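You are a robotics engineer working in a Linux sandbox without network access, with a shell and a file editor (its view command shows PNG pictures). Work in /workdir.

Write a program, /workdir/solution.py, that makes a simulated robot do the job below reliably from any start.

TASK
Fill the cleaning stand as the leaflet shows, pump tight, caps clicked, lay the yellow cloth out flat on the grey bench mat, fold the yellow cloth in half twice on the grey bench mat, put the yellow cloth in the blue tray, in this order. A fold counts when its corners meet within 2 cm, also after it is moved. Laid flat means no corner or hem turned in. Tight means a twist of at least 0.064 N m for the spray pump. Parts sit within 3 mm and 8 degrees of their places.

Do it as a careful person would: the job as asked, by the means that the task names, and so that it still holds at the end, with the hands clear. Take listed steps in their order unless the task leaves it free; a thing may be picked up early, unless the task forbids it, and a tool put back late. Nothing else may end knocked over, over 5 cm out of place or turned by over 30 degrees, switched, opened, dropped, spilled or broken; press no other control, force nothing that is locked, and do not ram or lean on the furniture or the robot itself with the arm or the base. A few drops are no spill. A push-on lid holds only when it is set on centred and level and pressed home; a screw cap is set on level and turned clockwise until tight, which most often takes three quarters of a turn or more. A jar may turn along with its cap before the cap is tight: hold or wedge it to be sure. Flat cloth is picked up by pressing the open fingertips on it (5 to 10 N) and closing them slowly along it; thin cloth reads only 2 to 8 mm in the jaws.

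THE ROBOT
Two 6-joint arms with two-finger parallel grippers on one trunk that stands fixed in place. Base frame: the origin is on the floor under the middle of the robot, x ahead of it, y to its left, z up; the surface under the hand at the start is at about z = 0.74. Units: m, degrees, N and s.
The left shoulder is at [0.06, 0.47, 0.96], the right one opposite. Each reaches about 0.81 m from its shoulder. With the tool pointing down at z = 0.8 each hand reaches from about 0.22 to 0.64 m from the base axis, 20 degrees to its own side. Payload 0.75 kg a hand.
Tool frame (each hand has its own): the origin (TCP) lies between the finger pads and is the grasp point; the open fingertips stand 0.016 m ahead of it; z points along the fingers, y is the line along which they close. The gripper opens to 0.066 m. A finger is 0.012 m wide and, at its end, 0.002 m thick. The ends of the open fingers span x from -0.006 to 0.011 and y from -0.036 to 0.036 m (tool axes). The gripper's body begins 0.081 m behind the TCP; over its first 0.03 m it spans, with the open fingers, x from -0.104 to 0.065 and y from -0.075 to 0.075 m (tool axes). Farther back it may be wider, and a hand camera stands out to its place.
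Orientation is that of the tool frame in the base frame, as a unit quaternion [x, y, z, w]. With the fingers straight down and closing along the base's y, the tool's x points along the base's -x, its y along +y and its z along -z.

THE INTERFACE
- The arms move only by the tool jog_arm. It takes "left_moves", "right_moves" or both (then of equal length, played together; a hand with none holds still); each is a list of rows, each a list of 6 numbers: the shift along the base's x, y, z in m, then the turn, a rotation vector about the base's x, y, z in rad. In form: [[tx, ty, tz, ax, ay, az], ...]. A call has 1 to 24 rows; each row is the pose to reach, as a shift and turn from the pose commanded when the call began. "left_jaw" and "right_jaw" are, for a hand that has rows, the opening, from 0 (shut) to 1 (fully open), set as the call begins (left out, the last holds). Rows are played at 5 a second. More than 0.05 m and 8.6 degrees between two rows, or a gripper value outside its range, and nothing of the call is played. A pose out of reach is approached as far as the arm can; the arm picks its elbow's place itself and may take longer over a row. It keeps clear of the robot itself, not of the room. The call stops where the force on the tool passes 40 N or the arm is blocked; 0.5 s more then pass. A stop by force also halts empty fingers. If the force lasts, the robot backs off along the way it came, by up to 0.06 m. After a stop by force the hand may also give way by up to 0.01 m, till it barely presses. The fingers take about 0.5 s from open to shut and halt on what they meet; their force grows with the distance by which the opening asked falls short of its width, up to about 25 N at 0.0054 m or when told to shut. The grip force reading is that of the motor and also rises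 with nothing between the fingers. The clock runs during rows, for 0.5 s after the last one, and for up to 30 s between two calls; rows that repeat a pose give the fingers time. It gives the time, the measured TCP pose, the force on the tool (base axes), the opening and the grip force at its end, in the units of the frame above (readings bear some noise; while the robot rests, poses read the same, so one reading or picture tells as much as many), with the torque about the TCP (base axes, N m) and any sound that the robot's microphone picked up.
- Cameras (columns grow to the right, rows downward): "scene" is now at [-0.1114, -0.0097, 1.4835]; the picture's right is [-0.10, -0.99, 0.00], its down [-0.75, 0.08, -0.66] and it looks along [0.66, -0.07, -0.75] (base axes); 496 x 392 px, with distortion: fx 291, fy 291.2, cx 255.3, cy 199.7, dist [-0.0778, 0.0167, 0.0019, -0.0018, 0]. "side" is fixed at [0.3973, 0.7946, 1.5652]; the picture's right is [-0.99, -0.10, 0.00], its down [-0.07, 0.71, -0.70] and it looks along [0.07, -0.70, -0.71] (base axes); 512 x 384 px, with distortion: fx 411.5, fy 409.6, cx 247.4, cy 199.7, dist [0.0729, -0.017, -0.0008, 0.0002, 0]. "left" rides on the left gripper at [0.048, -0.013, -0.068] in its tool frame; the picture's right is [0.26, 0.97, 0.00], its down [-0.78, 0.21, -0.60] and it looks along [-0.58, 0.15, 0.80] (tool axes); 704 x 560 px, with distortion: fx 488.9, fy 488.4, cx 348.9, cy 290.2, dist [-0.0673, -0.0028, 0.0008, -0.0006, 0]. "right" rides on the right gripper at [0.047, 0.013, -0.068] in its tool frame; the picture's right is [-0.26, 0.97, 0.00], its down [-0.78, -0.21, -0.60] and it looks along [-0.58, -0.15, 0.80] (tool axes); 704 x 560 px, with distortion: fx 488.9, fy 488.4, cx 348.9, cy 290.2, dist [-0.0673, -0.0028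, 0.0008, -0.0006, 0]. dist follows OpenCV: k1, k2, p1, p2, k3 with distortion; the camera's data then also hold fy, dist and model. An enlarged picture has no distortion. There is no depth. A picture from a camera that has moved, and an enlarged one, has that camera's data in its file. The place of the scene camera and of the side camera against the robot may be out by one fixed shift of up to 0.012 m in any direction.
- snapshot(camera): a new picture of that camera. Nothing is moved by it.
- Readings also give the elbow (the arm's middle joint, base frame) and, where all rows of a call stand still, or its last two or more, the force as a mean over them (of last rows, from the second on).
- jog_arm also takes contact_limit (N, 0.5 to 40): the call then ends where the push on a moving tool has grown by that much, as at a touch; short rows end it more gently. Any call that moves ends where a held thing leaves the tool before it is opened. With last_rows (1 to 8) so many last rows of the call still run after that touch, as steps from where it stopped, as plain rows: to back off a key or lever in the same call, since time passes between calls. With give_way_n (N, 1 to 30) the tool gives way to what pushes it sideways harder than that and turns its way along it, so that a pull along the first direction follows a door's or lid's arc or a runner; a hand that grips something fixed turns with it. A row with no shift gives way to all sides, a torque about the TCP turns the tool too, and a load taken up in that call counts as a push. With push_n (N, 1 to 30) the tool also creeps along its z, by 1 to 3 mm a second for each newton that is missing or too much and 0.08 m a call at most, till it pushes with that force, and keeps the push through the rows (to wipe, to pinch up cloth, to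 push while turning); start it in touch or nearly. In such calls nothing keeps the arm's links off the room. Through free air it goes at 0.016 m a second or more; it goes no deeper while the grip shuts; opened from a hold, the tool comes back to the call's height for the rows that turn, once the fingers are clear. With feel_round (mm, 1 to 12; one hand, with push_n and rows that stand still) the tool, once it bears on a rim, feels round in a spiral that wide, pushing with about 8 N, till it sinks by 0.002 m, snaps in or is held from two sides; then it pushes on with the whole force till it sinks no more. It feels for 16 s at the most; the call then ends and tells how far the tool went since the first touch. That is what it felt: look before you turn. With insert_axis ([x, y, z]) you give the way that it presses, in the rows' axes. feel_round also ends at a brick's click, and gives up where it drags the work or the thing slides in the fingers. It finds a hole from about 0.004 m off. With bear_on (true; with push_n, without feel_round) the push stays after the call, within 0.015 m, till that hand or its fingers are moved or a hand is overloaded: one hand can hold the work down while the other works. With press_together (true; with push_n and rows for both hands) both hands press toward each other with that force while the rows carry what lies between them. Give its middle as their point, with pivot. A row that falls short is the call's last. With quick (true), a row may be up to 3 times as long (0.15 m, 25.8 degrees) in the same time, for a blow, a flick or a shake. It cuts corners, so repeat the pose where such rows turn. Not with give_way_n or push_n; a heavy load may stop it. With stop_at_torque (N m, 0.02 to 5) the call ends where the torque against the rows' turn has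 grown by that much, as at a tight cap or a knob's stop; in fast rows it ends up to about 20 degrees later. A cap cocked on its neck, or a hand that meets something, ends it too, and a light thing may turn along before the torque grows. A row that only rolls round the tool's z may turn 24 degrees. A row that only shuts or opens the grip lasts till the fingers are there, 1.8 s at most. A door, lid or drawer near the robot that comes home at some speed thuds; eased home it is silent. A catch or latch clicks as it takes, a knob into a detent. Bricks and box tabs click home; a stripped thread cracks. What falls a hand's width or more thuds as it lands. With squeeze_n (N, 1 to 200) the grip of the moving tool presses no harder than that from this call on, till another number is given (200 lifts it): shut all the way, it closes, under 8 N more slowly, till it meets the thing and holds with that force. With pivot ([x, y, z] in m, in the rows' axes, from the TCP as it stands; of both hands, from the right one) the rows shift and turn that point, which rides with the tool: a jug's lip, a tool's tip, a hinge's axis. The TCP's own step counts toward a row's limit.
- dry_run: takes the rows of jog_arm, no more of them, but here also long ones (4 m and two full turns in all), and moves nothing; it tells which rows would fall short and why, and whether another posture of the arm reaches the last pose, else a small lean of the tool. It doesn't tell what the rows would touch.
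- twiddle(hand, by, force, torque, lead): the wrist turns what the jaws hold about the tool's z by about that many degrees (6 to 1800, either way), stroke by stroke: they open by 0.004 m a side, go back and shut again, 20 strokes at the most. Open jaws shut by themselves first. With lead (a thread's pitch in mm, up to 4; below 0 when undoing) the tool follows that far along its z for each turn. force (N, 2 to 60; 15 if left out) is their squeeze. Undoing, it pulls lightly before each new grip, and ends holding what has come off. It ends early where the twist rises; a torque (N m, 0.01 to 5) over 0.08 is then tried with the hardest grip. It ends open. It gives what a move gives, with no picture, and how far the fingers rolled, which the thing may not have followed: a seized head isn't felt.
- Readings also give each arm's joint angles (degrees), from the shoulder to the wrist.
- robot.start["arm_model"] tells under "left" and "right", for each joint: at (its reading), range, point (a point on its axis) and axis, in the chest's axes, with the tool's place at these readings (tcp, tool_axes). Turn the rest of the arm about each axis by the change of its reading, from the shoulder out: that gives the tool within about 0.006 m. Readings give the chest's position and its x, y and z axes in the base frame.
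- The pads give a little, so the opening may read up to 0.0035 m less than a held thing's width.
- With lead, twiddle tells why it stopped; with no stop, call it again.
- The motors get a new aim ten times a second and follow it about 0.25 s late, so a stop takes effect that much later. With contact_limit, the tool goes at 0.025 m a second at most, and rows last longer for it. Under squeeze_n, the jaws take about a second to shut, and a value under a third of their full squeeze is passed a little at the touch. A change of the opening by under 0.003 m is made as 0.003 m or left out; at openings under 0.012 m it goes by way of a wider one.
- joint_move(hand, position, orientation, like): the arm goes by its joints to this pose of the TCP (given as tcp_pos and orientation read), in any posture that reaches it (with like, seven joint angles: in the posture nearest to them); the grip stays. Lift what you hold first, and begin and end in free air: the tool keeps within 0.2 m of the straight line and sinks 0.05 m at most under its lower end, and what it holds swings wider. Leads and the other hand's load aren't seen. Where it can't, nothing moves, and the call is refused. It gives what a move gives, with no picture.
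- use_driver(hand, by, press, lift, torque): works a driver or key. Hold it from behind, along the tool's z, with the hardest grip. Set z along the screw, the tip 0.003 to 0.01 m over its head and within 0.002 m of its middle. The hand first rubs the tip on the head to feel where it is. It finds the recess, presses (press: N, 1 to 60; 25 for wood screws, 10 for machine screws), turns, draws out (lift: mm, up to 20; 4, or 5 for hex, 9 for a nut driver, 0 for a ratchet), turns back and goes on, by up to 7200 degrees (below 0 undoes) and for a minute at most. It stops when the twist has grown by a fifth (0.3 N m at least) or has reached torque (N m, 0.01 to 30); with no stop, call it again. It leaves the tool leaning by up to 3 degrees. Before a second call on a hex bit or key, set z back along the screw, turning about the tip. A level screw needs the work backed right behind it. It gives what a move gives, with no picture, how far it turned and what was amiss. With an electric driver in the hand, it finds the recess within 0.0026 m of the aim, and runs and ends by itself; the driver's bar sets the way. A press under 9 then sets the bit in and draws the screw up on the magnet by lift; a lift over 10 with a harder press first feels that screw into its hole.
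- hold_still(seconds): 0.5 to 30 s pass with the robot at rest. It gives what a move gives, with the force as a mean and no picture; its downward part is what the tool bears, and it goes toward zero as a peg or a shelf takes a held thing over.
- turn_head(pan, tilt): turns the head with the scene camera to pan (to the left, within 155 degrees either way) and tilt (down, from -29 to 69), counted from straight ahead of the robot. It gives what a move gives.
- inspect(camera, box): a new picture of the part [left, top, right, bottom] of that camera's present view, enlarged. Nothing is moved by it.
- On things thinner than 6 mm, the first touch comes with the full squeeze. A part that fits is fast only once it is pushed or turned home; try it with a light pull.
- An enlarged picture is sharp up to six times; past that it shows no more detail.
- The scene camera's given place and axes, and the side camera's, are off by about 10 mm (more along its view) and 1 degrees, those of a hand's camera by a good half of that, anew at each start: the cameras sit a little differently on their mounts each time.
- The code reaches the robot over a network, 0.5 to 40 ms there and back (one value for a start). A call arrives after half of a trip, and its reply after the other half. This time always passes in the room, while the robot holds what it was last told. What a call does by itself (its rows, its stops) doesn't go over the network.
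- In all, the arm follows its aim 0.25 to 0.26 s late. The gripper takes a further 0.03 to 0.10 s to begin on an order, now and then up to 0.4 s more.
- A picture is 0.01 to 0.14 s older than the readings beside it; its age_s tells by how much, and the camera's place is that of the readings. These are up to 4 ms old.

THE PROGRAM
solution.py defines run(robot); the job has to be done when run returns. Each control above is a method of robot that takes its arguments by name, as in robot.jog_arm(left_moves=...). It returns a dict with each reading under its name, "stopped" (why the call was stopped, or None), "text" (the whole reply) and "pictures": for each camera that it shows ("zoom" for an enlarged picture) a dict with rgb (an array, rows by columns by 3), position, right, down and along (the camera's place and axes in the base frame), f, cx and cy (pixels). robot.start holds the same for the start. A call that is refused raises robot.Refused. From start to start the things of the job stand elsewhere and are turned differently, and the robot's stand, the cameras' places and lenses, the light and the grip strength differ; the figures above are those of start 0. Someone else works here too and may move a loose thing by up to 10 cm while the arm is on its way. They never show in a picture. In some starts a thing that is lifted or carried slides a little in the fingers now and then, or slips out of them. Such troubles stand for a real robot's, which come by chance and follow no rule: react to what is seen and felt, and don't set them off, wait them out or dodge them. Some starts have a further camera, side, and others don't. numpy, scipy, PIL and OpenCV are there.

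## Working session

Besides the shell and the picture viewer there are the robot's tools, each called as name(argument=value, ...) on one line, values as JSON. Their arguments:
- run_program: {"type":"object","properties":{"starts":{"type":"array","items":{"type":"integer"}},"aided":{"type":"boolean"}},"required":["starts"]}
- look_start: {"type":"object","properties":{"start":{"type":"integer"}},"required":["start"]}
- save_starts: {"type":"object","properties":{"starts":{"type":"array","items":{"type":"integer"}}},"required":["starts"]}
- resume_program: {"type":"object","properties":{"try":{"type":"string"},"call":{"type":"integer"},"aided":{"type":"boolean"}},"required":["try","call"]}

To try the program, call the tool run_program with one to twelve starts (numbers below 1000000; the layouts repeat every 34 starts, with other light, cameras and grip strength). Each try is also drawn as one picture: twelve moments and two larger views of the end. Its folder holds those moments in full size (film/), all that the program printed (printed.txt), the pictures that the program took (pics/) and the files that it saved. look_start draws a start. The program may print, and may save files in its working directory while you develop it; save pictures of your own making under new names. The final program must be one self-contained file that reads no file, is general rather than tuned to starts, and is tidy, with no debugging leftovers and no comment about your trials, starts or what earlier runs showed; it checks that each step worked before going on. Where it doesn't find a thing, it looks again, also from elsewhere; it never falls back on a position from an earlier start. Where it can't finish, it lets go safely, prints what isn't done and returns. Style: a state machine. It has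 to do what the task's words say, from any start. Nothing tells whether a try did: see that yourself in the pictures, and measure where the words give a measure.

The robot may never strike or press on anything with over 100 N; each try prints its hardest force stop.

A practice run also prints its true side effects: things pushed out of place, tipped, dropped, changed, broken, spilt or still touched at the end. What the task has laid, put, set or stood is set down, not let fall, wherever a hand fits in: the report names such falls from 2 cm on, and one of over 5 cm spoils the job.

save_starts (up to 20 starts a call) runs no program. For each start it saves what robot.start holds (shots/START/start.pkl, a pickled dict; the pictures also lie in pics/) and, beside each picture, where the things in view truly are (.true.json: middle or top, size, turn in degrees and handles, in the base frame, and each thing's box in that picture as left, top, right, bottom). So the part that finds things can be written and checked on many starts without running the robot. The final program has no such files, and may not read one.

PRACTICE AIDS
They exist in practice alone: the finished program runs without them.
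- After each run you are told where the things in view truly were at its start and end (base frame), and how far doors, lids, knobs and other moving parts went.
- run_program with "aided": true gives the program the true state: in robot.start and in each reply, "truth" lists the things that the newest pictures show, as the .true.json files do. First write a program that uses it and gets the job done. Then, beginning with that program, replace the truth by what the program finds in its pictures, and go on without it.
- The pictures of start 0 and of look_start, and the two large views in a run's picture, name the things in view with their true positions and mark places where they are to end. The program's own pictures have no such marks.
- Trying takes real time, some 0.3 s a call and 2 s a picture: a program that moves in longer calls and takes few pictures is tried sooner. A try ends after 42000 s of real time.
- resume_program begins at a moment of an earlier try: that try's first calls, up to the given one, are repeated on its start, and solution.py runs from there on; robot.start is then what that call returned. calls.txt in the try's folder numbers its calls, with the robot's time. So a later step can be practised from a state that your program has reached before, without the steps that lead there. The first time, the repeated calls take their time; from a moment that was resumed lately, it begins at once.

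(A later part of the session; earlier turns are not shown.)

```bash
cd /workdir/dev; cat > e12.py <<'EOF'
exec(open('/workdir/dev/e_common.py').read())
exec(open('/workdir/dev/e_probe.py').read())
def exp(robot):
    global JOB
    JOB=Job(robot); extra=['dust blower','dust brush','dust blower']
    may=JOB.may_try; JOB.may_try=lambda a,n=None: may(a,n) and TAP.t<520
    def judge_cloth():
        if not extra or TAP.t>420: return JOB.finish
        n=extra.pop(0); note('EXTRA',n); JOB.bench.mounted.discard(n); JOB.tries['mount',n]=0; JOB.resume=JOB.choose
        return JOB.choose
    JOB.judge_cloth=judge_cloth
    JOB.run()
EOF
python3 mk.py e12.py && python3 t_plan.py 2>&1 | tail -40
```

```text
 0 -0.33 | L0/0:0 | L24/70:47 | L0/0:0 | L0/0:5 | L0/0:19 | L5/5:14 | L10/10:41  2s
 1 -0.28 | L0/0:0 | L4/4:69 L40/54:29 | L0/0:1 | L0/0:3 | L0/0:10 | L0/0:2 | L0/0:4  3s
 2 -0.43 | L0/0:10 | L4/4:51 L32/62:46 | L10/10:10 | L0/0:5 | L20/20:45 | L5/5:16 | L15/15:53  3s
 3 -0.38 | L0/0:4 | L16/4:79 L40/54:27 | L0/0:1 | L0/0:2 | L0/0:10 | L0/0:2 | L5/5:18  3s
 4 -0.38 | L0/0:7 | L28/70:87 | L0/0:0 | L0/0:2 | L5/5:17 | L10/10:17 | L5/5:17  2s
 5 -0.33 | L0/0:3 | L32/62:46 | L0/0:0 | L0/0:3 | L0/0:11 | L0/0:2 | L5/5:26  2s
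 6 -0.33 | L0/0:0 | L4/4:48 L40/54:30 | L0/0:2 | L0/0:2 | L0/0:9 | L0/0:2 | L0/0:4  2s
 7 -0.43 | L0/0:0 | L24/70:63 | L20/20:21 | L0/0:5 | R15/15:61 L20/20:46 | L5/5:15 | L15/15:53  5s
 8 -0.43 | L0/0:6 | L35/62:90 | L0/0:3 | L0/0:2 | L40/40:65 | L0/0:1 | L0/0:10  8s
 9 -0.38 | L0/0:0 | L40/54:38 | L0/0:1 | L0/0:3 | L0/0:10 | L5/5:8 | L5/5:17  1s
10 -0.48 | L40/40:53 | L24/70:45 | R5/5:19 L10/10:10 | L5/5:33 | L15/15:58 | L20/20:40 | R35/35:46  3s
11 -0.48 | L35/35:48 | L4/4:58 L24/70:57 | L5/5:35 | L5/5:33 | L15/15:59 | L20/20:40 | L0/0:38 R35/35:37  5s
12 -0.28 | L0/0:6 | L22/16:94 L40/54:30 | L0/0:1 | L0/0:3 | L0/0:10 | L0/0:2 | L0/0:4  6s
13 -0.38 | L0/0:0 | L24/70:62 | L0/0:4 | L0/0:2 | L0/0:10 | L10/10:24 | L5/5:17  2s
14 -0.38 | L0/0:0 | R4/4:33 L40/54:28 | L0/0:3 | L0/0:2 | L0/0:9 | L0/0:2 | L5/5:17  3s
15 -0.38 | L0/0:0 | L24/70:58 | L0/0:0 | L0/0:2 | L0/0:10 | L0/0:2 | L5/5:17  1s
16 -0.38 | L0/0:3 | L42/54:72 | L5/5:5 | L5/5:23 | L20/20:49 | L15/15:33 | L0/0:89 L35/35:88  4s
17 -0.38 | L0/0:0 | L24/70:62 | L5/5:7 | L0/0:2 | L0/0:10 | L0/0:2 | L5/5:17  1s
18 -0.43 | L10/10:10 | L28/70:89 | L0/0:0 | L0/0:2 | L0/0:15 | L0/0:1 | L0/0:11  2s
19 -0.38 | L0/0:5 | L4/4:39 L40/54:31 | L0/0:0 | L0/0:3 | L0/0:9 | L10/10:14 | L5/5:20  3s
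20 -0.38 | L0/0:0 | L28/70:82 | L5/5:5 | L0/0:2 | L0/0:9 | L5/5:8 | L5/5:17  1s
21 -0.28 | L0/0:0 | L42/54:74 | L0/0:0 | L0/0:3 | L0/0:10 | L10/10:16 | L0/0:4  1s
22 -0.48 | L10/10:10 | L42/54:82 | L5/5:5 | L5/5:34 | L15/15:54 | L20/20:40 | L0/0:38 R35/35:38  3s
23 -0.28 | L0/0:0 | L40/54:32 | L0/0:0 | L0/0:3 | L0/0:10 | L10/10:15 | L0/0:5  2s
24 -0.33 | L0/0:0 | L32/62:40 | L0/0:0 | L0/0:4 | L0/0:18 | L5/5:13 | L10/10:40  2s
25 -0.53 | L35/35:36 | L16/4:72 R40/54:35 | L10/10:13 | R40/40:48 | R35/35:41 | L30/30:77 | L0/0:26 R25/25:26  5s
26 -0.38 | L0/0:0 | L48/46:40 | L25/25:30 | L0/0:2 | L0/0:11 | L0/0:6 | L5/5:17  1s
27 -0.33 | L0/0:0 | L24/70:66 | L0/0:5 | L0/0:3 | L0/0:10 | L0/0:3 | L0/0:4  1s
28 -0.38 | L0/0:0 | R4/4:35 L40/54:27 | L25/25:32 | L0/0:3 | L0/0:10 | L0/0:2 | L5/5:17  2s
29 -0.48 | L0/0:2 | L42/54:72 | L5/5:5 | L5/5:33 | R30/30:83 L15/15:53 | L15/15:35 | L0/0:39 R35/35:37  6s
30 -0.38 | L0/0:3 | L40/54:29 | L5/5:5 | L5/5:23 | L15/15:51 | L15/15:34 | L35/35:86  2s
31 -0.38 | L10/10:14 | L28/70:88 | L0/0:4 | L0/0:2 | L0/0:9 | L0/0:2 | L5/5:17  1s
32 -0.38 | L0/0:3 | L24/70:39 | L5/5:5 | L5/5:23 | L20/20:49 | L15/15:33 | L0/0:86 L35/35:86  4s
33 -0.28 | L0/0:0 | L32/28:147 L32/62:27 | L0/0:0 | L0/0:3 | L0/0:10 | L0/0:2 | L0/0:4  15s
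```

run_program(starts=[148,110,175,96,139,101,50,161,66], aided=true)

```text
start 148: the program ran to its end; ended at 439 s after 384 calls; force stops 0; side effects: none; picture: runs/020_start148/film.png
truly, at the start (base frame, m): spray bottle middle [0.432, 0.164, 0.781], turned -13.0 degrees; swab tube middle [0.384, 0.247, 0.778], turned 16.0 degrees; dust blower middle [0.494, 0.397, 0.799], turned 65.0 degrees; dust brush middle [0.334, 0.392, 0.799], turned -93.0 degrees; spray pump middle [0.323, 0.472, 0.753], turned -172.0 degrees; blue cap middle [0.367, 0.027, 0.751], turned -52.0 degrees; green cap middle [0.313, 0.225, 0.748], turned 77.0 degrees; yellow cloth middle [0.511, -0.025, 0.757], its own corners [[0.452, 0.056, 0.743], [0.543, -0.018, 0.743], [0.646, -0.097, 0.743], [0.405, -0.099, 0.743]], 36% lying open; grey bench mat top [0.595, 0.03, 0.74], turned -90.0 degrees; care tray top [0.445, -0.282, 0.744], turned -90.0 degrees; drilled block middle [0.332, 0.362, 0.772], turned -93.0 degrees; leaflet middle [0.717, 0.182, 0.873], turned -80.0 degrees; blue tray middle [0.445, -0.282, 0.751], turned -90.0 degrees; glass back middle [0.45, 0.645, 0.753], turned -90.0 degrees; large parts board middle [0.464, 0.645, 0.746], turned -90.0 degrees; phone frame middle [0.345, 0.645, 0.756], turned -90.0 degrees
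truly, at the end (base frame, m): spray bottle middle [0.549, 0.357, 0.786], turned -108.0 degrees; swab tube middle [0.55, 0.273, 0.783], turned -44.0 degrees; dust blower middle [0.55, 0.227, 0.804], turned -8.0 degrees; dust brush middle [0.549, 0.309, 0.8], turned -141.0 degrees; spray pump middle [0.549, 0.357, 0.803], turned -166.0 degrees; blue cap middle [0.549, 0.357, 0.841], turned -15.0 degrees; green cap middle [0.55, 0.273, 0.819], turned 51.0 degrees; yellow cloth middle [0.511, -0.025, 0.757], its own corners [[0.452, 0.056, 0.743], [0.543, -0.018, 0.743], [0.646, -0.097, 0.743], [0.405, -0.099, 0.743]], 36% lying open; grey bench mat top [0.595, 0.03, 0.74], turned -90.0 degrees; care tray top [0.445, -0.282, 0.744], turned -90.0 degrees; phone frame middle [0.345, 0.645, 0.756], turned -90.0 degrees; drilled block middle [0.333, 0.363, 0.772], turned -94.0 degrees; glass back middle [0.45, 0.645, 0.753], turned -90.0 degrees; large parts board middle [0.464, 0.645, 0.746], turned -90.0 degrees; thumb nut middle [0.385, 0.807, 0.751], turned -90.0 degrees; blue tray middle [0.445, -0.282, 0.751], turned -90.0 degrees

start 110: the program ran to its end; ended at 545 s after 521 calls; force stops 0; side effects: none; picture: runs/020_start110/film.png
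truly, at the start (base frame, m): spray bottle middle [0.364, -0.03, 0.781], turned 83.0 degrees; swab tube middle [0.516, -0.089, 0.778], turned 148.0 degrees; dust blower middle [0.307, 0.033, 0.799], turned 104.0 degrees; dust brush middle [0.297, 0.297, 0.799], turned -105.0 degrees; spray pump middle [0.441, 0.132, 0.753], turned -107.0 degrees; blue cap middle [0.299, 0.101, 0.751], turned -134.0 degrees; green cap middle [0.368, 0.198, 0.748], turned -93.0 degrees; yellow cloth middle [0.477, -0.208, 0.758], its own corners [[0.453, -0.117, 0.743], [0.508, -0.197, 0.743], [0.59, -0.309, 0.753], [0.354, -0.204, 0.743]], 35% lying open; grey bench mat top [0.545, -0.12, 0.74], turned -90.0 degrees; care tray top [0.395, -0.432, 0.744], turned -90.0 degrees; drilled block middle [0.29, 0.268, 0.772], turned -105.0 degrees; blue tray middle [0.395, -0.432, 0.751], turned -90.0 degrees; leaflet middle [0.714, 0.057, 0.873], turned -101.0 degrees
truly, at the end (base frame, m): spray bottle middle [0.499, 0.207, 0.786], turned 29.0 degrees; swab tube middle [0.499, 0.123, 0.783], turned 121.0 degrees; dust blower middle [0.307, 0.033, 0.799], turned 104.0 degrees; dust brush middle [0.5, 0.159, 0.8], turned -141.0 degrees; spray pump middle [0.499, 0.207, 0.803], turned 140.0 degrees; blue cap middle [0.499, 0.207, 0.841], turned -120.0 degrees; green cap middle [0.499, 0.123, 0.82], turned -136.0 degrees; yellow cloth middle [0.477, -0.208, 0.758], its own corners [[0.453, -0.117, 0.743], [0.508, -0.197, 0.743], [0.59, -0.309, 0.753], [0.354, -0.204, 0.743]], 35% lying open; grey bench mat top [0.545, -0.12, 0.74], turned -90.0 degrees; care tray top [0.395, -0.432, 0.744], turned -90.0 degrees; phone frame middle [0.295, 0.495, 0.756], turned -90.0 degrees; thumb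 nut middle [0.335, 0.657, 0.751], turned -90.0 degrees; press bar middle [0.263, 0.745, 0.756], turned -90.0 degrees; glass back middle [0.4, 0.495, 0.753], turned -90.0 degrees; blue tray middle [0.395, -0.432, 0.751], turned -90.0 degrees; large parts board middle [0.413, 0.495, 0.746], turned -90.0 degrees

start 175: the program ran to its end; ended at 545 s after 504 calls; force stops 0; side effects: none; picture: runs/020_start175/film.png
truly, at the start (base frame, m): spray bottle middle [0.492, 0.138, 0.781], turned -24.0 degrees; swab tube middle [0.49, 0.33, 0.778], turned -118.0 degrees; dust blower middle [0.366, 0.1, 0.799], turned 122.0 degrees; dust brush middle [0.375, 0.348, 0.799], turned -60.0 degrees; spray pump middle [0.369, 0.214, 0.753], turned -164.0 degrees; blue cap middle [0.436, 0.428, 0.751], turned -172.0 degrees; green cap middle [0.289, -0.018, 0.748], turned 124.0 degrees; yellow cloth middle [0.54, -0.092, 0.759], its own corners [[0.506, 0.003, 0.743], [0.564, -0.082, 0.743], [0.663, -0.16, 0.743], [0.508, -0.087, 0.76]], 31% lying open; grey bench mat top [0.595, -0.02, 0.74], turned -90.0 degrees; care tray top [0.445, -0.332, 0.744], turned -90.0 degrees; drilled block middle [0.39, 0.322, 0.772], turned -60.0 degrees; blue tray middle [0.445, -0.332, 0.751], turned -90.0 degrees; leaflet middle [0.688, 0.2, 0.873], turned -101.0 degrees
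truly, at the end (base frame, m): spray bottle middle [0.549, 0.307, 0.786], turned -155.0 degrees; swab tube middle [0.549, 0.223, 0.783], turned -173.0 degrees; dust blower middle [0.366, 0.1, 0.799], turned 122.0 degrees; dust brush middle [0.549, 0.259, 0.8], turned 78.0 degrees; spray pump middle [0.549, 0.307, 0.803], turned -22.0 degrees; blue cap middle [0.549, 0.307, 0.841], turned -173.0 degrees; green cap middle [0.549, 0.223, 0.82], turned 112.0 degrees; yellow cloth middle [0.54, -0.092, 0.759], its own corners [[0.506, 0.003, 0.743], [0.564, -0.082, 0.743], [0.663, -0.16, 0.743], [0.508, -0.087, 0.76]], 31% lying open; care tray top [0.445, -0.332, 0.744], turned -90.0 degrees; phone frame middle [0.345, 0.595, 0.756], turned -90.0 degrees; glass back middle [0.45, 0.595, 0.753], turned -90.0 degrees; large parts board middle [0.464, 0.595, 0.746], turned -90.0 degrees; thumb nut middle [0.385, 0.757, 0.751], turned -90.0 degrees; blue tray middle [0.445, -0.332, 0.751], turned -90.0 degrees; drilled block middle [0.387, 0.324, 0.772], turned -60.0 degrees; press bar middle [0.313, 0.845, 0.756], turned -90.0 degrees

start 96: the program ran to its end; ended at 561 s after 544 calls; force stops 0; side effects: none; picture: runs/020_start96/film.png
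truly, at the start (base frame, m): spray bottle middle [0.394, 0.102, 0.781], turned 34.0 degrees; swab tube middle [0.277, 0.028, 0.778], turned 76.0 degrees; dust blower middle [0.448, 0.259, 0.799], turned -24.0 degrees; dust brush middle [0.37, 0.294, 0.799], turned -90.0 degrees; spray pump middle [0.358, -0.053, 0.753], turned 177.0 degrees; blue cap middle [0.521, 0.022, 0.751], turned 102.0 degrees; green cap middle [0.318, 0.379, 0.748], turned -13.0 degrees; yellow cloth middle [0.53, -0.112, 0.76], its own corners [[0.494, -0.021, 0.743], [0.559, -0.106, 0.743], [0.658, -0.178, 0.744], [0.463, -0.088, 0.751]], 26% lying open; grey bench mat top [0.595, -0.07, 0.74], turned -90.0 degrees; care tray top [0.445, -0.382, 0.744], turned -90.0 degrees; drilled block middle [0.371, 0.264, 0.772], turned -90.0 degrees; blue tray middle [0.445, -0.382, 0.751], turned -90.0 degrees; leaflet middle [0.73, 0.111, 0.873], turned -102.0 degrees; phone frame middle [0.345, 0.545, 0.756], turned -90.0 degrees; glass back middle [0.45, 0.545, 0.753], turned -90.0 degrees; large parts board middle [0.464, 0.545, 0.746], turned -90.0 degrees
truly, at the end (base frame, m): spray bottle middle [0.549, 0.257, 0.786], turned -16.0 degrees; swab tube middle [0.278, 0.026, 0.778], turned 102.0 degrees; dust blower middle [0.448, 0.259, 0.799], turned -24.0 degrees; dust brush middle [0.549, 0.21, 0.8], turned -128.0 degrees; spray pump middle [0.549, 0.257, 0.803], turned -54.0 degrees; blue cap middle [0.549, 0.257, 0.841], turned 150.0 degrees; green cap middle [0.318, 0.379, 0.748], turned -13.0 degrees; yellow cloth middle [0.531, -0.111, 0.76], its own corners [[0.499, -0.003, 0.743], [0.559, -0.106, 0.743], [0.658, -0.178, 0.744], [0.462, -0.088, 0.751]], 26% lying open; grey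 bench mat top [0.595, -0.07, 0.74], turned -90.0 degrees; care tray top [0.445, -0.382, 0.744], turned -90.0 degrees; phone frame middle [0.345, 0.545, 0.756], turned -90.0 degrees; thumb nut middle [0.385, 0.707, 0.751], turned -90.0 degrees; glass back middle [0.45, 0.545, 0.753], turned -90.0 degrees; large parts board middle [0.464, 0.545, 0.746], turned -90.0 degrees; press bar middle [0.313, 0.795, 0.756], turned -90.0 degrees; blue tray middle [0.445, -0.382, 0.751], turned -90.0 degrees

start 139: the program ran to its end; ended at 565 s after 516 calls; force stops 0; side effects: none; picture: runs/020_start139/film.png
truly, at the start (base frame, m): spray bottle middle [0.382, -0.014, 0.781], turned -131.0 degrees; swab tube middle [0.39, 0.378, 0.778], turned -170.0 degrees; dust blower middle [0.52, 0.348, 0.799], turned -173.0 degrees; dust brush middle [0.319, 0.265, 0.799], turned -104.0 degrees; spray pump middle [0.479, 0.242, 0.753], turned -81.0 degrees; blue cap middle [0.397, 0.231, 0.751], turned 74.0 degrees; green cap middle [0.325, 0.05, 0.748], turned -130.0 degrees; yellow cloth middle [0.517, -0.12, 0.759], its own corners [[0.489, -0.031, 0.743], [0.553, -0.105, 0.743], [0.608, -0.157, 0.767], [0.397, -0.114, 0.743]], 32% lying open; grey bench mat top [0.595, -0.07, 0.74], turned -90.0 degrees; care tray top [0.445, -0.382, 0.744], turned -90.0 degrees; drilled block middle [0.312, 0.236, 0.772], turned -104.0 degrees; blue tray middle [0.445, -0.382, 0.751], turned -90.0 degrees; leaflet middle [0.728, 0.143, 0.873], turned -93.0 degrees
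truly, at the end (base frame, m): spray bottle middle [0.549, 0.257, 0.786], turned -151.0 degrees; swab tube middle [0.39, 0.378, 0.778], turned -170.0 degrees; dust blower middle [0.52, 0.348, 0.799], turned -173.0 degrees; dust brush middle [0.369, 0.231, 0.762], turned 114.0 degrees; spray pump middle [0.549, 0.257, 0.803], turned 166.0 degrees; blue cap middle [0.549, 0.257, 0.841], turned -40.0 degrees; green cap middle [0.325, 0.05, 0.748], turned -130.0 degrees; yellow cloth middle [0.517, -0.12, 0.759], its own corners [[0.489, -0.031, 0.743], [0.553, -0.105, 0.743], [0.608, -0.157, 0.767], [0.397, -0.114, 0.743]], 32% lying open; grey bench mat top [0.595, -0.07, 0.74], turned -90.0 degrees; care tray top [0.445, -0.382, 0.744], turned -90.0 degrees; phone frame middle [0.345, 0.545, 0.756], turned -90.0 degrees; thumb nut middle [0.385, 0.707, 0.751], turned -90.0 degrees; glass back middle [0.45, 0.545, 0.753], turned -90.0 degrees; large parts board middle [0.464, 0.545, 0.746], turned -90.0 degrees; press bar middle [0.313, 0.795, 0.756], turned -90.0 degrees; blue tray middle [0.445, -0.382, 0.751], turned -90.0 degrees

start 101: the program ran to its end; ended at 78 s after 75 calls; force stops 0; side effects: none; picture: runs/020_start101/film.png
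truly, at the start (base frame, m): spray bottle middle [0.42, 0.364, 0.781], turned -156.0 degrees; swab tube middle [0.359, 0.122, 0.778], turned -120.0 degrees; dust blower middle [0.363, 0.23, 0.799], turned -75.0 degrees; dust brush middle [0.307, 0.37, 0.799], turned -71.0 degrees; spray pump middle [0.494, 0.232, 0.753], turned -96.0 degrees; blue cap middle [0.445, 0.255, 0.751], turned -162.0 degrees; green cap middle [0.409, 0.146, 0.748], turned -175.0 degrees; yellow cloth middle [0.49, -0.014, 0.759], its own corners [[0.498, 0.08, 0.743], [0.531, -0.021, 0.743], [0.552, -0.158, 0.743], [0.366, 0.02, 0.743]], 37% lying open; grey bench mat top [0.595, 0.03, 0.74], turned -90.0 degrees; care tray top [0.445, -0.282, 0.744], turned -90.0 degrees; blue tray middle [0.445, -0.282, 0.751], turned -90.0 degrees; drilled block middle [0.317, 0.341, 0.772], turned -71.0 degrees
truly, at the end (base frame, m): spray bottle middle [0.42, 0.364, 0.781], turned -156.0 degrees; swab tube middle [0.359, 0.122, 0.778], turned -120.0 degrees; dust blower middle [0.363, 0.23, 0.799], turned -75.0 degrees; dust brush middle [0.307, 0.37, 0.799], turned -71.0 degrees; spray pump middle [0.494, 0.232, 0.753], turned -96.0 degrees; blue cap middle [0.445, 0.255, 0.751], turned -162.0 degrees; green cap middle [0.409, 0.146, 0.748], turned -175.0 degrees; yellow cloth middle [0.49, -0.014, 0.759], its own corners [[0.498, 0.08, 0.743], [0.531, -0.021, 0.743], [0.552, -0.158, 0.743], [0.366, 0.02, 0.743]], 37% lying open; grey bench mat top [0.595, 0.03, 0.74], turned -90.0 degrees; care tray top [0.445, -0.282, 0.744], turned -90.0 degrees; phone frame middle [0.345, 0.645, 0.756], turned -90.0 degrees; drilled block middle [0.317, 0.341, 0.772], turned -71.0 degrees; glass back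 middle [0.45, 0.645, 0.753], turned -90.0 degrees; large parts board middle [0.464, 0.645, 0.746], turned -90.0 degrees; thumb nut middle [0.385, 0.807, 0.751], turned -90.0 degrees; blue tray middle [0.445, -0.282, 0.751], turned -90.0 degrees

start 50: the program ran to its end; ended at 531 s after 459 calls; force stops 5, the hardest at 40 N; side effects: none; picture: runs/020_start50/film.png
truly, at the start (base frame, m): spray bottle middle [0.403, 0.169, 0.781], turned -62.0 degrees; swab tube middle [0.44, 0.035, 0.778], turned 96.0 degrees; dust blower middle [0.542, 0.306, 0.799], turned 155.0 degrees; dust brush middle [0.357, 0.306, 0.799], turned -89.0 degrees; spray pump middle [0.436, 0.264, 0.753], turned 95.0 degrees; blue cap middle [0.467, 0.165, 0.751], turned 140.0 degrees; green cap middle [0.487, 0.1, 0.748], turned -77.0 degrees; yellow cloth middle [0.496, -0.118, 0.758], its own corners [[0.467, -0.024, 0.743], [0.532, -0.101, 0.743], [0.611, -0.211, 0.771], [0.37, -0.138, 0.743]], 37% lying open; grey bench mat top [0.645, -0.07, 0.74], turned -90.0 degrees; care tray top [0.495, -0.382, 0.744], turned -90.0 degrees; drilled block middle [0.357, 0.276, 0.772], turned -89.0 degrees; blue tray middle [0.495, -0.382, 0.751], turned -90.0 degrees
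truly, at the end (base frame, m): spray bottle middle [0.599, 0.257, 0.786], turned 155.0 degrees; swab tube middle [0.44, 0.035, 0.778], turned 96.0 degrees; dust blower middle [0.542, 0.306, 0.799], turned 155.0 degrees; dust brush middle [0.357, 0.306, 0.799], turned -89.0 degrees; spray pump middle [0.599, 0.257, 0.803], turned -94.0 degrees; blue cap middle [0.467, 0.165, 0.751], turned 140.0 degrees; green cap middle [0.487, 0.1, 0.748], turned -77.0 degrees; yellow cloth middle [0.496, -0.118, 0.758], its own corners [[0.467, -0.024, 0.743], [0.532, -0.101, 0.743], [0.611, -0.211, 0.771], [0.37, -0.138, 0.743]], 37% lying open; grey bench mat top [0.645, -0.07, 0.74], turned -90.0 degrees; care tray top [0.495, -0.382, 0.744], turned -90.0 degrees; phone frame middle [0.395, 0.545, 0.756], turned -90.0 degrees; thumb nut middle [0.435, 0.707, 0.751], turned -90.0 degrees; press bar middle [0.363, 0.795, 0.756], turned -90.0 degrees; glass back middle [0.5, 0.545, 0.753], turned -90.0 degrees; large parts board middle [0.513, 0.545, 0.746], turned -90.0 degrees; blue tray middle [0.495, -0.382, 0.751], turned -90.0 degrees

start 161: the program ran to its end; ended at 531 s after 467 calls; force stops 2, the hardest at 40 N; side effects: none; picture: runs/020_start161/film.png
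truly, at the start (base frame, m): spray bottle middle [0.342, -0.159, 0.781], turned -93.0 degrees; swab tube middle [0.397, 0.064, 0.778], turned -70.0 degrees; dust blower middle [0.541, 0.23, 0.799], turned 0.0 degrees; dust brush middle [0.319, 0.132, 0.799], turned -105.0 degrees; spray pump middle [0.452, -0.044, 0.753], turned 70.0 degrees; blue cap middle [0.345, 0.218, 0.751], turned -48.0 degrees; green cap middle [0.399, 0.187, 0.748], turned 96.0 degrees; yellow cloth middle [0.413, -0.23, 0.761], its own corners [[0.39, -0.146, 0.743], [0.443, -0.23, 0.743], [0.531, -0.309, 0.747], [0.296, -0.205, 0.746]], 25% lying open; grey bench mat top [0.595, -0.22, 0.74], turned -90.0 degrees; care tray top [0.445, -0.532, 0.744], turned -90.0 degrees; drilled block middle [0.311, 0.103, 0.772], turned -105.0 degrees; blue tray middle [0.445, -0.532, 0.751], turned -90.0 degrees; phone frame middle [0.345, 0.395, 0.756], turned -90.0 degrees; glass back middle [0.45, 0.395, 0.753], turned -90.0 degrees; large parts board middle [0.463, 0.395, 0.746], turned -90.0 degrees; leaflet middle [0.769, -0.058, 0.873], turned -85.0 degrees
truly, at the end (base frame, m): spray bottle middle [0.549, 0.107, 0.786], turned 115.0 degrees; swab tube middle [0.397, 0.064, 0.778], turned -70.0 degrees; dust blower middle [0.541, 0.23, 0.799], turned 0.0 degrees; dust brush middle [0.319, 0.132, 0.799], turned -105.0 degrees; spray pump middle [0.549, 0.107, 0.803], turned 67.0 degrees; blue cap middle [0.345, 0.218, 0.751], turned -48.0 degrees; green cap middle [0.399, 0.187, 0.748], turned 96.0 degrees; yellow cloth middle [0.413, -0.23, 0.761], its own corners [[0.39, -0.146, 0.743], [0.443, -0.23, 0.743], [0.531, -0.308, 0.747], [0.296, -0.205, 0.746]], 25% lying open; grey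 bench mat top [0.595, -0.22, 0.74], turned -90.0 degrees; care tray top [0.445, -0.532, 0.744], turned -90.0 degrees; press bar middle [0.313, 0.645, 0.756], turned -90.0 degrees; thumb nut middle [0.385, 0.557, 0.751], turned -90.0 degrees; press parts board middle [0.353, 0.645, 0.746], turned -90.0 degrees; phone frame middle [0.345, 0.395, 0.756], turned -90.0 degrees; blue tray middle [0.445, -0.532, 0.751], turned -90.0 degrees; press pad middle [0.385, 0.707, 0.754], turned -90.0 degrees

start 66: the program ran to its end; ended at 531 s after 459 calls; force stops 1, the hardest at 40 N; side effects: none; picture: runs/020_start66/film.png
truly, at the start (base frame, m): spray bottle middle [0.544, 0.212, 0.781], turned -32.0 degrees; swab tube middle [0.467, 0.273, 0.778], turned -148.0 degrees; dust blower middle [0.35, 0.045, 0.799], turned -61.0 degrees; dust brush middle [0.351, 0.33, 0.799], turned -92.0 degrees; spray pump middle [0.474, 0.092, 0.753], turned 134.0 degrees; blue cap middle [0.34, 0.149, 0.751], turned -144.0 degrees; green cap middle [0.445, 0.36, 0.748], turned 90.0 degrees; yellow cloth middle [0.561, -0.073, 0.758], its own corners [[0.537, 0.018, 0.743], [0.592, -0.062, 0.743], [0.671, -0.175, 0.76], [0.438, -0.069, 0.743]], 35% lying open; grey bench mat top [0.645, -0.07, 0.74], turned -90.0 degrees; care tray top [0.495, -0.382, 0.744], turned -90.0 degrees; drilled block middle [0.35, 0.3, 0.772], turned -92.0 degrees; blue tray middle [0.495, -0.382, 0.751], turned -90.0 degrees; phone frame middle [0.395, 0.545, 0.756], turned -90.0 degrees; glass back middle [0.5, 0.545, 0.753], turned -90.0 degrees; leaflet middle [0.797, 0.166, 0.873], turned -97.0 degrees; large parts board middle [0.513, 0.545, 0.746], turned -90.0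 degrees
truly, at the end (base frame, m): spray bottle middle [0.599, 0.257, 0.786], turned 12.0 degrees; swab tube middle [0.467, 0.273, 0.778], turned -148.0 degrees; dust blower middle [0.35, 0.045, 0.799], turned -61.0 degrees; dust brush middle [0.412, 0.347, 0.761], turned 130.0 degrees; spray pump middle [0.599, 0.257, 0.803], turned 100.0 degrees; blue cap middle [0.599, 0.257, 0.841], turned -124.0 degrees; green cap middle [0.444, 0.367, 0.748], turned 86.0 degrees; yellow cloth middle [0.561, -0.073, 0.758], its own corners [[0.537, 0.018, 0.743], [0.592, -0.062, 0.743], [0.671, -0.175, 0.76], [0.438, -0.069, 0.743]], 35% lying open; grey bench mat top [0.645, -0.07, 0.74], turned -90.0 degrees; care tray top [0.495, -0.382, 0.744], turned -90.0 degrees; phone frame middle [0.395, 0.545, 0.756], turned -90.0 degrees; thumb nut middle [0.435, 0.707, 0.751], turned -90.0 degrees; press bar middle [0.363, 0.795, 0.756], turned -90.0 degrees; glass back middle [0.5, 0.545, 0.753], turned -90.0 degrees; drilled block middle [0.351, 0.3, 0.772], turned -92.0 degrees; large parts board middle [0.513, 0.545, 0.746], turned -90.0 degrees
```

```bash
cd /workdir/dev; cp -r ../parts ../parts_020; python3 t_stat.py 020 2>&1 | tail -40; cat ../runs/020_start101/notes.txt | cut -c1-200 | tail -20
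```

```text
/workdir/dev/t_stat.py:23: RuntimeWarning: Mean of empty slice.
  print(n,len(ok),'/',len(v),'err',E.mean(0).round(1),E.std(0).round(1),[(c[0][1:3]+':'+c[0][9:],len(c[1]),c[2][-14:]) for c in v if not(len(c[1])==1 and not c[2])])
numpy/_core/_methods.py:144: RuntimeWarning: invalid value encountered in scalar divide
  ret = ret.dtype.type(ret / rcount)
numpy/_core/_methods.py:222: RuntimeWarning: Degrees of freedom <= 0 for slice
  ret = _var(a, axis=axis, dtype=dtype, out=out, ddof=ddof,
numpy/_core/_methods.py:180: RuntimeWarning: invalid value encountered in divide
  arrmean = um.true_divide(arrmean, div, out=arrmean,
numpy/_core/_methods.py:214: RuntimeWarning: invalid value encountered in scalar divide
  ret = ret.dtype.type(ret / rcount)
9 runs
spray bottle 5 / 8 err [-0.5 -0.2 -0.1] [0.4 0.2 1.1] [('20:139', 4, ''), ('20:50', 7, 'nto its place.'), ('20:66', 7, 'nto its place.')]
spray pump 3 / 8 err [-0.8  0.4  0.3] [1.1 0.9 0.9] [('20:139', 5, ''), ('20:148', 2, ''), ('20:161', 7, 'nto its place.'), ('20:66', 2, ''), ('20:96', 5, '')]
blue cap 2 / 6 err [-1.4 -0.4 -1.6] [1.2 0.5 2.9] [('20:110', 2, ''), ('20:139', 7, 'nto its place.'), ('20:175', 4, ''), ('20:96', 2, '')]
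dust brush 1 / 6 err [ 0.1 -0.2  0.7] [0. 0. 0.] [('20:110', 7, 'nto its place.'), ('20:139', 7, 'nto its place.'), ('20:175', 7, 'nto its place.'), ('20:66', 7, 'nto its place.'), ('20:96', 7, 'nto its place.')]
swab tube 1 / 4 err [-0.2 -0.2 -0.9] [0. 0. 0.] [('20:110', 7, 'nto its place.'), ('20:175', 1, ' in its place.'), ('20:96', 7, 'nto its place.')]
green cap 0 / 3 err nan nan [('20:110', 2, ''), ('20:148', 7, 'nto its place.'), ('20:175', 4, '')]
dust blower 1 / 1 err [ 0.6 -0.2  0.7] [0. 0. 0.] []
10 tighten: the pump has slipped in the fingers.
6 mount: the dust brush does not go into its place.
5 mount: the swab tube does not go into its place.
4 fetch: no grip on the dust brush is within reach.
3 survey: the stand is not in sight.
3 recover: the dust brush did not stay where it was put.
2 mount: the swab tube is not in its place.
2 mount: the blue cap does not go into its place.
2 mount: the spray pump does not go into its place.
2 mount: the spray bottle does not go into its place.
2 fetch: the dust brush is not where it was.
1 fetch: the fingers did not close on the green cap.
1 mount: the green cap does not go into its place.
[0 0s] STATE survey None
[25 23s] Trouble in survey: the stand is not in sight.
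[25 23s] STATE recover None
[25 23s] STATE survey None
[50 48s] Trouble in survey: the stand is not in sight.
[50 48s] STATE recover None
[50 48s] STATE survey None
[75 73s] Trouble in survey: the stand is not in sight.
[75 73s] STATE recover None
[75 73s] STATE survey None
[75 73s] STATE finish None
[75 73s] Not done: mount the spray bottle, mount the spray pump, tighten the spray pump, mount the blue cap, click the blue cap, mount the dust brush, mount the swab tube, mount the green cap, click t
[75 73s] END wall 224 cpu 18
```

```bash
cd /workdir/dev; grep -v "twisted\|TRUE twist\|  < inspect\|  < snap" ../runs/020_start148/notes.txt | cut -c1-150 | head -150
```

```text
[0 0s] STATE survey None
[25 23s]   found [('blower', [-4.4, 1.9, -2.2]), (' brush', [-4.4, 1.1, -1.5]), ('en cap', [-3.5, 0.7, -1.2]), ('ue cap', [-2.5, 0.9, -1.2]), ('bottle
[25 23s] STATE choose None
[25 23s] STATE fetch spray bottle
[27 37s]   hover spray bottle 0.8565400843881856 [-0.3  -0.57  0.17]
[28 38s]   at [-0.47  0.12 -0.06]
[29 40s]   width 32.800000000000004 33.6
[30 41s] STATE mount spray bottle
[33 44s]   sight 0.8356164383561644 0.9204545454545454 [0.21 0.53 0.08] [-0.25 -0.74 -0.24]
[33 44s]   in hand 0.9393939393939394 [0.84 0.04 0.14] 0.2381185826881912
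[33 44s]   ranged [0.87 0.88] [ 0.22 -0.31 -0.52]
[34 45s]   above [ 0.32  1.23 -2.84]
[35 46s]   steered [ 0.03  0.31 -0.56]
[36 47s]   caught [-0.71 -0.22  1.07]
[37 48s]   in [ 0.49 -0.2   3.7 ] 0.0
[41 52s]   on seat spray bottle 0.8730569948186528 0.83622193
[41 52s]   mounted spray bottle 0.8730569948186528 [-0.33 -0.53  1.07] 0.7733877047862565
[41 52s]   TRUE spray bottle ([0.549, 0.356, 0.786], 0, -61.0, [0.745, 0.827]) None
[41 52s] STATE choose spray bottle
[41 52s] STATE fetch spray pump
[43 62s]   hover spray pump 0.8019323671497585 [ 1.52  2.37 -0.86]
[44 64s]   at [-0.38  0.17 -0.43]
[45 66s]   width 21.2 22.4
[49 74s]   in hand 0.861271676300578 [-0.88  0.63  1.23] 0.3555580711791981
[53 79s] STATE choose spray pump
[53 79s] STATE fetch spray pump
[55 81s]   hover spray pump 0.7294685990338164 [ 0.52  0.57 -1.5 ]
[56 83s]   at [-0.63  1.36 -0.39]
[57 85s]   width 21.2 22.4
[58 86s] STATE mount spray pump
[61 90s]   base 0.8781362007168458
[61 90s]   sight 0.8522727272727273 0.8592964824120602 [0.03 0.1  0.03] [ 0.   -0.23 -0.01]
[61 90s]   in hand 0.8741258741258742 [-0.63  0.17  3.12] 1.712606929964303
[61 90s]   ranged [0.53 0.53] [-0.02 -0.04  0.24]
[62 91s]   above [-0.77 -0.61 -3.32]
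[63 92s]   steered [0.07 0.48 4.77]
[64 93s]   caught [ 2.51 -0.19 14.67]
[67 94s]   base 0.8673835125448028
[67 94s]   sight 0.8314606741573034 0.8542713567839196 [ 0.06 -0.07  0.03] [-0.15  0.11 -0.12]
[67 94s]   in hand 0.8616352201257862 [-0.42 -0.01  0.23] 0.21158718569740037
[67 94s]   ranged [0.76 0.75] [-0.02 -0.26  0.66]
[68 95s]   above [-0.03  1.21 -0.14]
[69 96s]   steered [ 0.61 -0.18  0.76]
[70 98s]   caught [ 1.83 -1.16  1.61]
[71 101s]   in [-0.28  0.26  5.57] 0.0
[75 104s]   on seat spray pump 0.9210526315789473 0.45930293
[75 104s]   mounted spray pump 0.9210526315789473 [-7.34  4.2   0.93] 9.22035875318046
[75 104s]   TRUE spray pump ([0.55, 0.356, 0.812], 8, -97.0, [0.767, 0.858]) ([0.549, 0.356, 0.786], 0, -61.0, [0.745, 0.827])
[75 104s] STATE choose spray pump
[75 104s] STATE tighten spray pump
[78 115s]   hover spray pump 0.8766233766233766 [0.28 0.57 0.62]
[79 117s]   at [0.29 0.09 0.57]
[80 119s]   width 21.5 22.4
[104 137s]   on seat spray pump 0.6543624161073825 0.7156531
[104 137s]   mounted spray pump 0.6543624161073825 [-0.26  0.58 -2.45] 0.892909268118127
[104 137s]   screwed False 2.451191062567859
[104 137s]   TRUE spray pump ([0.549, 0.357, 0.807], 0, -44.0, [0.763, 0.851]) ([0.549, 0.357, 0.786], 0, -80.0, [0.745, 0.827])
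[104 137s] STATE choose spray pump
[104 137s] STATE tighten spray pump
[108 152s]   hover spray pump 0.8344370860927153 [-1.25  0.61 -0.97]
[109 154s]   at [0.7 0.4 0.4]
[110 155s]   width 21.5 22.4
[134 174s]   on seat spray pump 0.6577181208053692 0.7166844
[134 174s]   mounted spray pump 0.6577181208053692 [-0.29  0.55 -5.2 ] 0.7780763721503802
[134 174s]   screwed False 5.198848497084296
[134 174s]   TRUE spray pump ([0.549, 0.357, 0.804], 0, -11.0, [0.76, 0.848]) ([0.549, 0.357, 0.786], 0, -92.0, [0.745, 0.827])
[134 174s] STATE choose spray pump
[134 174s] STATE tighten spray pump
[138 189s]   hover spray pump 0.8741721854304636 [-1.15  0.78 -0.63]
[139 190s]   at [-1.17 -0.02  1.37]
[140 192s]   width 21.6 22.4
[151 204s]   at [-1.43  0.84  0.2 ]
[152 205s]   width 21.6 22.4
[163 216s]   at [-0.09  0.72  2.34]
[164 217s]   width 21.3 22.4
[174 224s]   on seat spray pump 0.7324414715719063 0.59918785
[174 224s]   mounted spray pump 0.7324414715719063 [-0.16  0.51 -5.85] 0.35083930336767427
[174 224s]   screwed True 5.847453512912049
[174 224s]   TRUE spray pump ([0.549, 0.357, 0.803], 0, -166.0, [0.759, 0.847]) ([0.549, 0.357, 0.786], 0, -107.0, [0.745, 0.827])
[174 224s] STATE choose spray pump
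[174 224s] STATE fetch blue cap
[176 230s]   hover blue cap 0.9243697478991597 [-0.6  -0.6  -0.28]
[177 231s]   at [-0.84  1.12  1.22]
[178 233s]   width 21.2 22.0
[179 234s] STATE mount blue cap
[182 237s]   base 0.7672727272727272
[182 237s]   sight 0.8837209302325582 0.7857142857142857 [-0.04  0.06 -0.02] [-0.1  -0.86 -0.12]
[182 237s]   in hand 0.9 [ 0.28  0.03 -0.14] 0.24679795977372437
[182 237s]   ranged [0.78 0.78] [-0.22  0.21 -0.22]
[183 238s]   above [-0.31  1.48 -1.76]
[184 239s]   steered [-0.    0.24 -0.67]
[185 240s]   caught [-0.18  0.09  1.21]
[186 242s]   in [ 1.39 -1.19  4.2 ] 0.0
[190 245s]   on seat blue cap 0.9267241379310345 0.9202419
[190 245s]   mounted blue cap 0.9267241379310345 [-0.36 -0.79  0.62] 0.424054581000064
[190 245s]   TRUE blue cap ([0.549, 0.357, 0.842], 0, -15.0, [0.831, 0.853]) ([0.549, 0.357, 0.803], 0, -166.0, [0.759, 0.847])
[190 245s] STATE choose blue cap
[190 245s] STATE click blue cap
[193 249s]   < jog_arm  | heard: snap
[193 249s]   press 9 [ 0.4   0.79 -0.38] [ 5.6 -1.5 15.5]
[198 252s]   on seat blue cap 0.9051724137931034 0.7186513
[198 252s]   mounted blue cap 0.9051724137931034 [-0.03 -0.64 -0.74] 0.4338636157945024
[198 252s]   TRUE blue cap ([0.549, 0.357, 0.841], 0, -15.0, [0.83, 0.852]) ([0.549, 0.357, 0.803], 0, -166.0, [0.759, 0.847])
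[198 252s] STATE choose blue cap
[198 252s] STATE fetch dust brush
[200 255s]   hover dust brush 0.9259259259259259 [-1.1   0.35  0.4 ]
[201 256s]   at [0.96 0.18 0.24]
[202 258s]   width 12.7 13.4
[203 259s] STATE mount dust brush
[206 262s]   sight 0.6764705882352942 0.9254807692307693 [ 1.37 -0.47 -0.31] [-0.84  0.43 -0.68]
[206 262s]   in hand 0.8660714285714286 [-1.12 -0.55  0.09] 0.4463042798704999
[206 262s]   ranged [0.62 0.86] [ 0.56 -0.59  1.14]
[207 263s]   above [1.02 1.36 0.1 ]
[208 264s]   steered [ 1.93 -0.43  1.03]
[209 265s]   steered [ 0.55 -0.13  0.03]
[210 266s]   caught [ 0.07 -0.18  0.72]
[211 268s]   in [ 0.22 -0.47  4.48] 0.2000000000000005
[215 271s]   on seat dust brush 0.7361702127659574 0.9663741
[215 271s]   mounted dust brush 0.7361702127659574 [-0.33 -0.01 -2.02] 0.3013628495900255
[215 271s]   TRUE dust brush ([0.548, 0.309, 0.8], 1, -141.0, [0.745, 0.855]) None
[215 271s] STATE choose dust brush
[215 271s] STATE fetch swab tube
[217 274s]   hover swab tube 0.6923076923076923 [ 0.43 -0.   -0.35]
[218 276s]   at [-0.94 -0.17  0.25]
[219 278s]   width 22.700000000000003 24.4
[220 279s] STATE mount swab tube
[223 282s]   sight 0.7758620689655172 0.9015151515151515 [0.1  0.58 0.19] [-0.24 -0.86 -0.23]
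[223 282s]   in hand 0.7087912087912088 [ 0.08 -0.35  0.03] 0.6205369849062844
[223 282s]   ranged [0.51 0.62] [-0.17  0.59  1.54]
[224 283s]   above [-0.51  0.47 -1.62]
[225 284s]   steered [-0.02 -0.07  0.36]
[226 285s]   caught [-0.24 -0.24 -0.86]
[227 286s]   in [ 0.63 -0.32  1.52] 0.0
[231 289s]   on seat swab tube 0.8326530612244898 0.9352841
[231 289s]   mounted swab tube 0.8326530612244898 [ 0.21 -0.08 -0.87] 0.762136202645857
[231 289s]   TRUE swab tube ([0.55, 0.273, 0.783], 0, -44.0, [0.745, 0.82]) None
[231 289s] STATE choose swab tube
[231 289s] STATE fetch green cap
[233 293s]   hover green cap 0.9147286821705426 [-0.83  0.79  0.46]
[234 294s]   at [-1.43  0.71  0.72]
[235 297s]   width 0.0 25.2
[238 300s] Trouble in fetch: the fingers did not close on the green cap.
[238 300s] STATE recover green cap
[246 307s]   on seat green cap 0.48854961832061067 8.703618e-22
[246 307s] STATE choose green cap
[246 307s] STATE fetch green cap
[248 311s]   hover green cap 0.9302325581395349 [ 1.02 -0.23 -0.21]
[249 312s]   at [-0.55  2.24  0.53]
[250 314s]   width 24.8 25.2
[251 315s] STATE mount green cap
```

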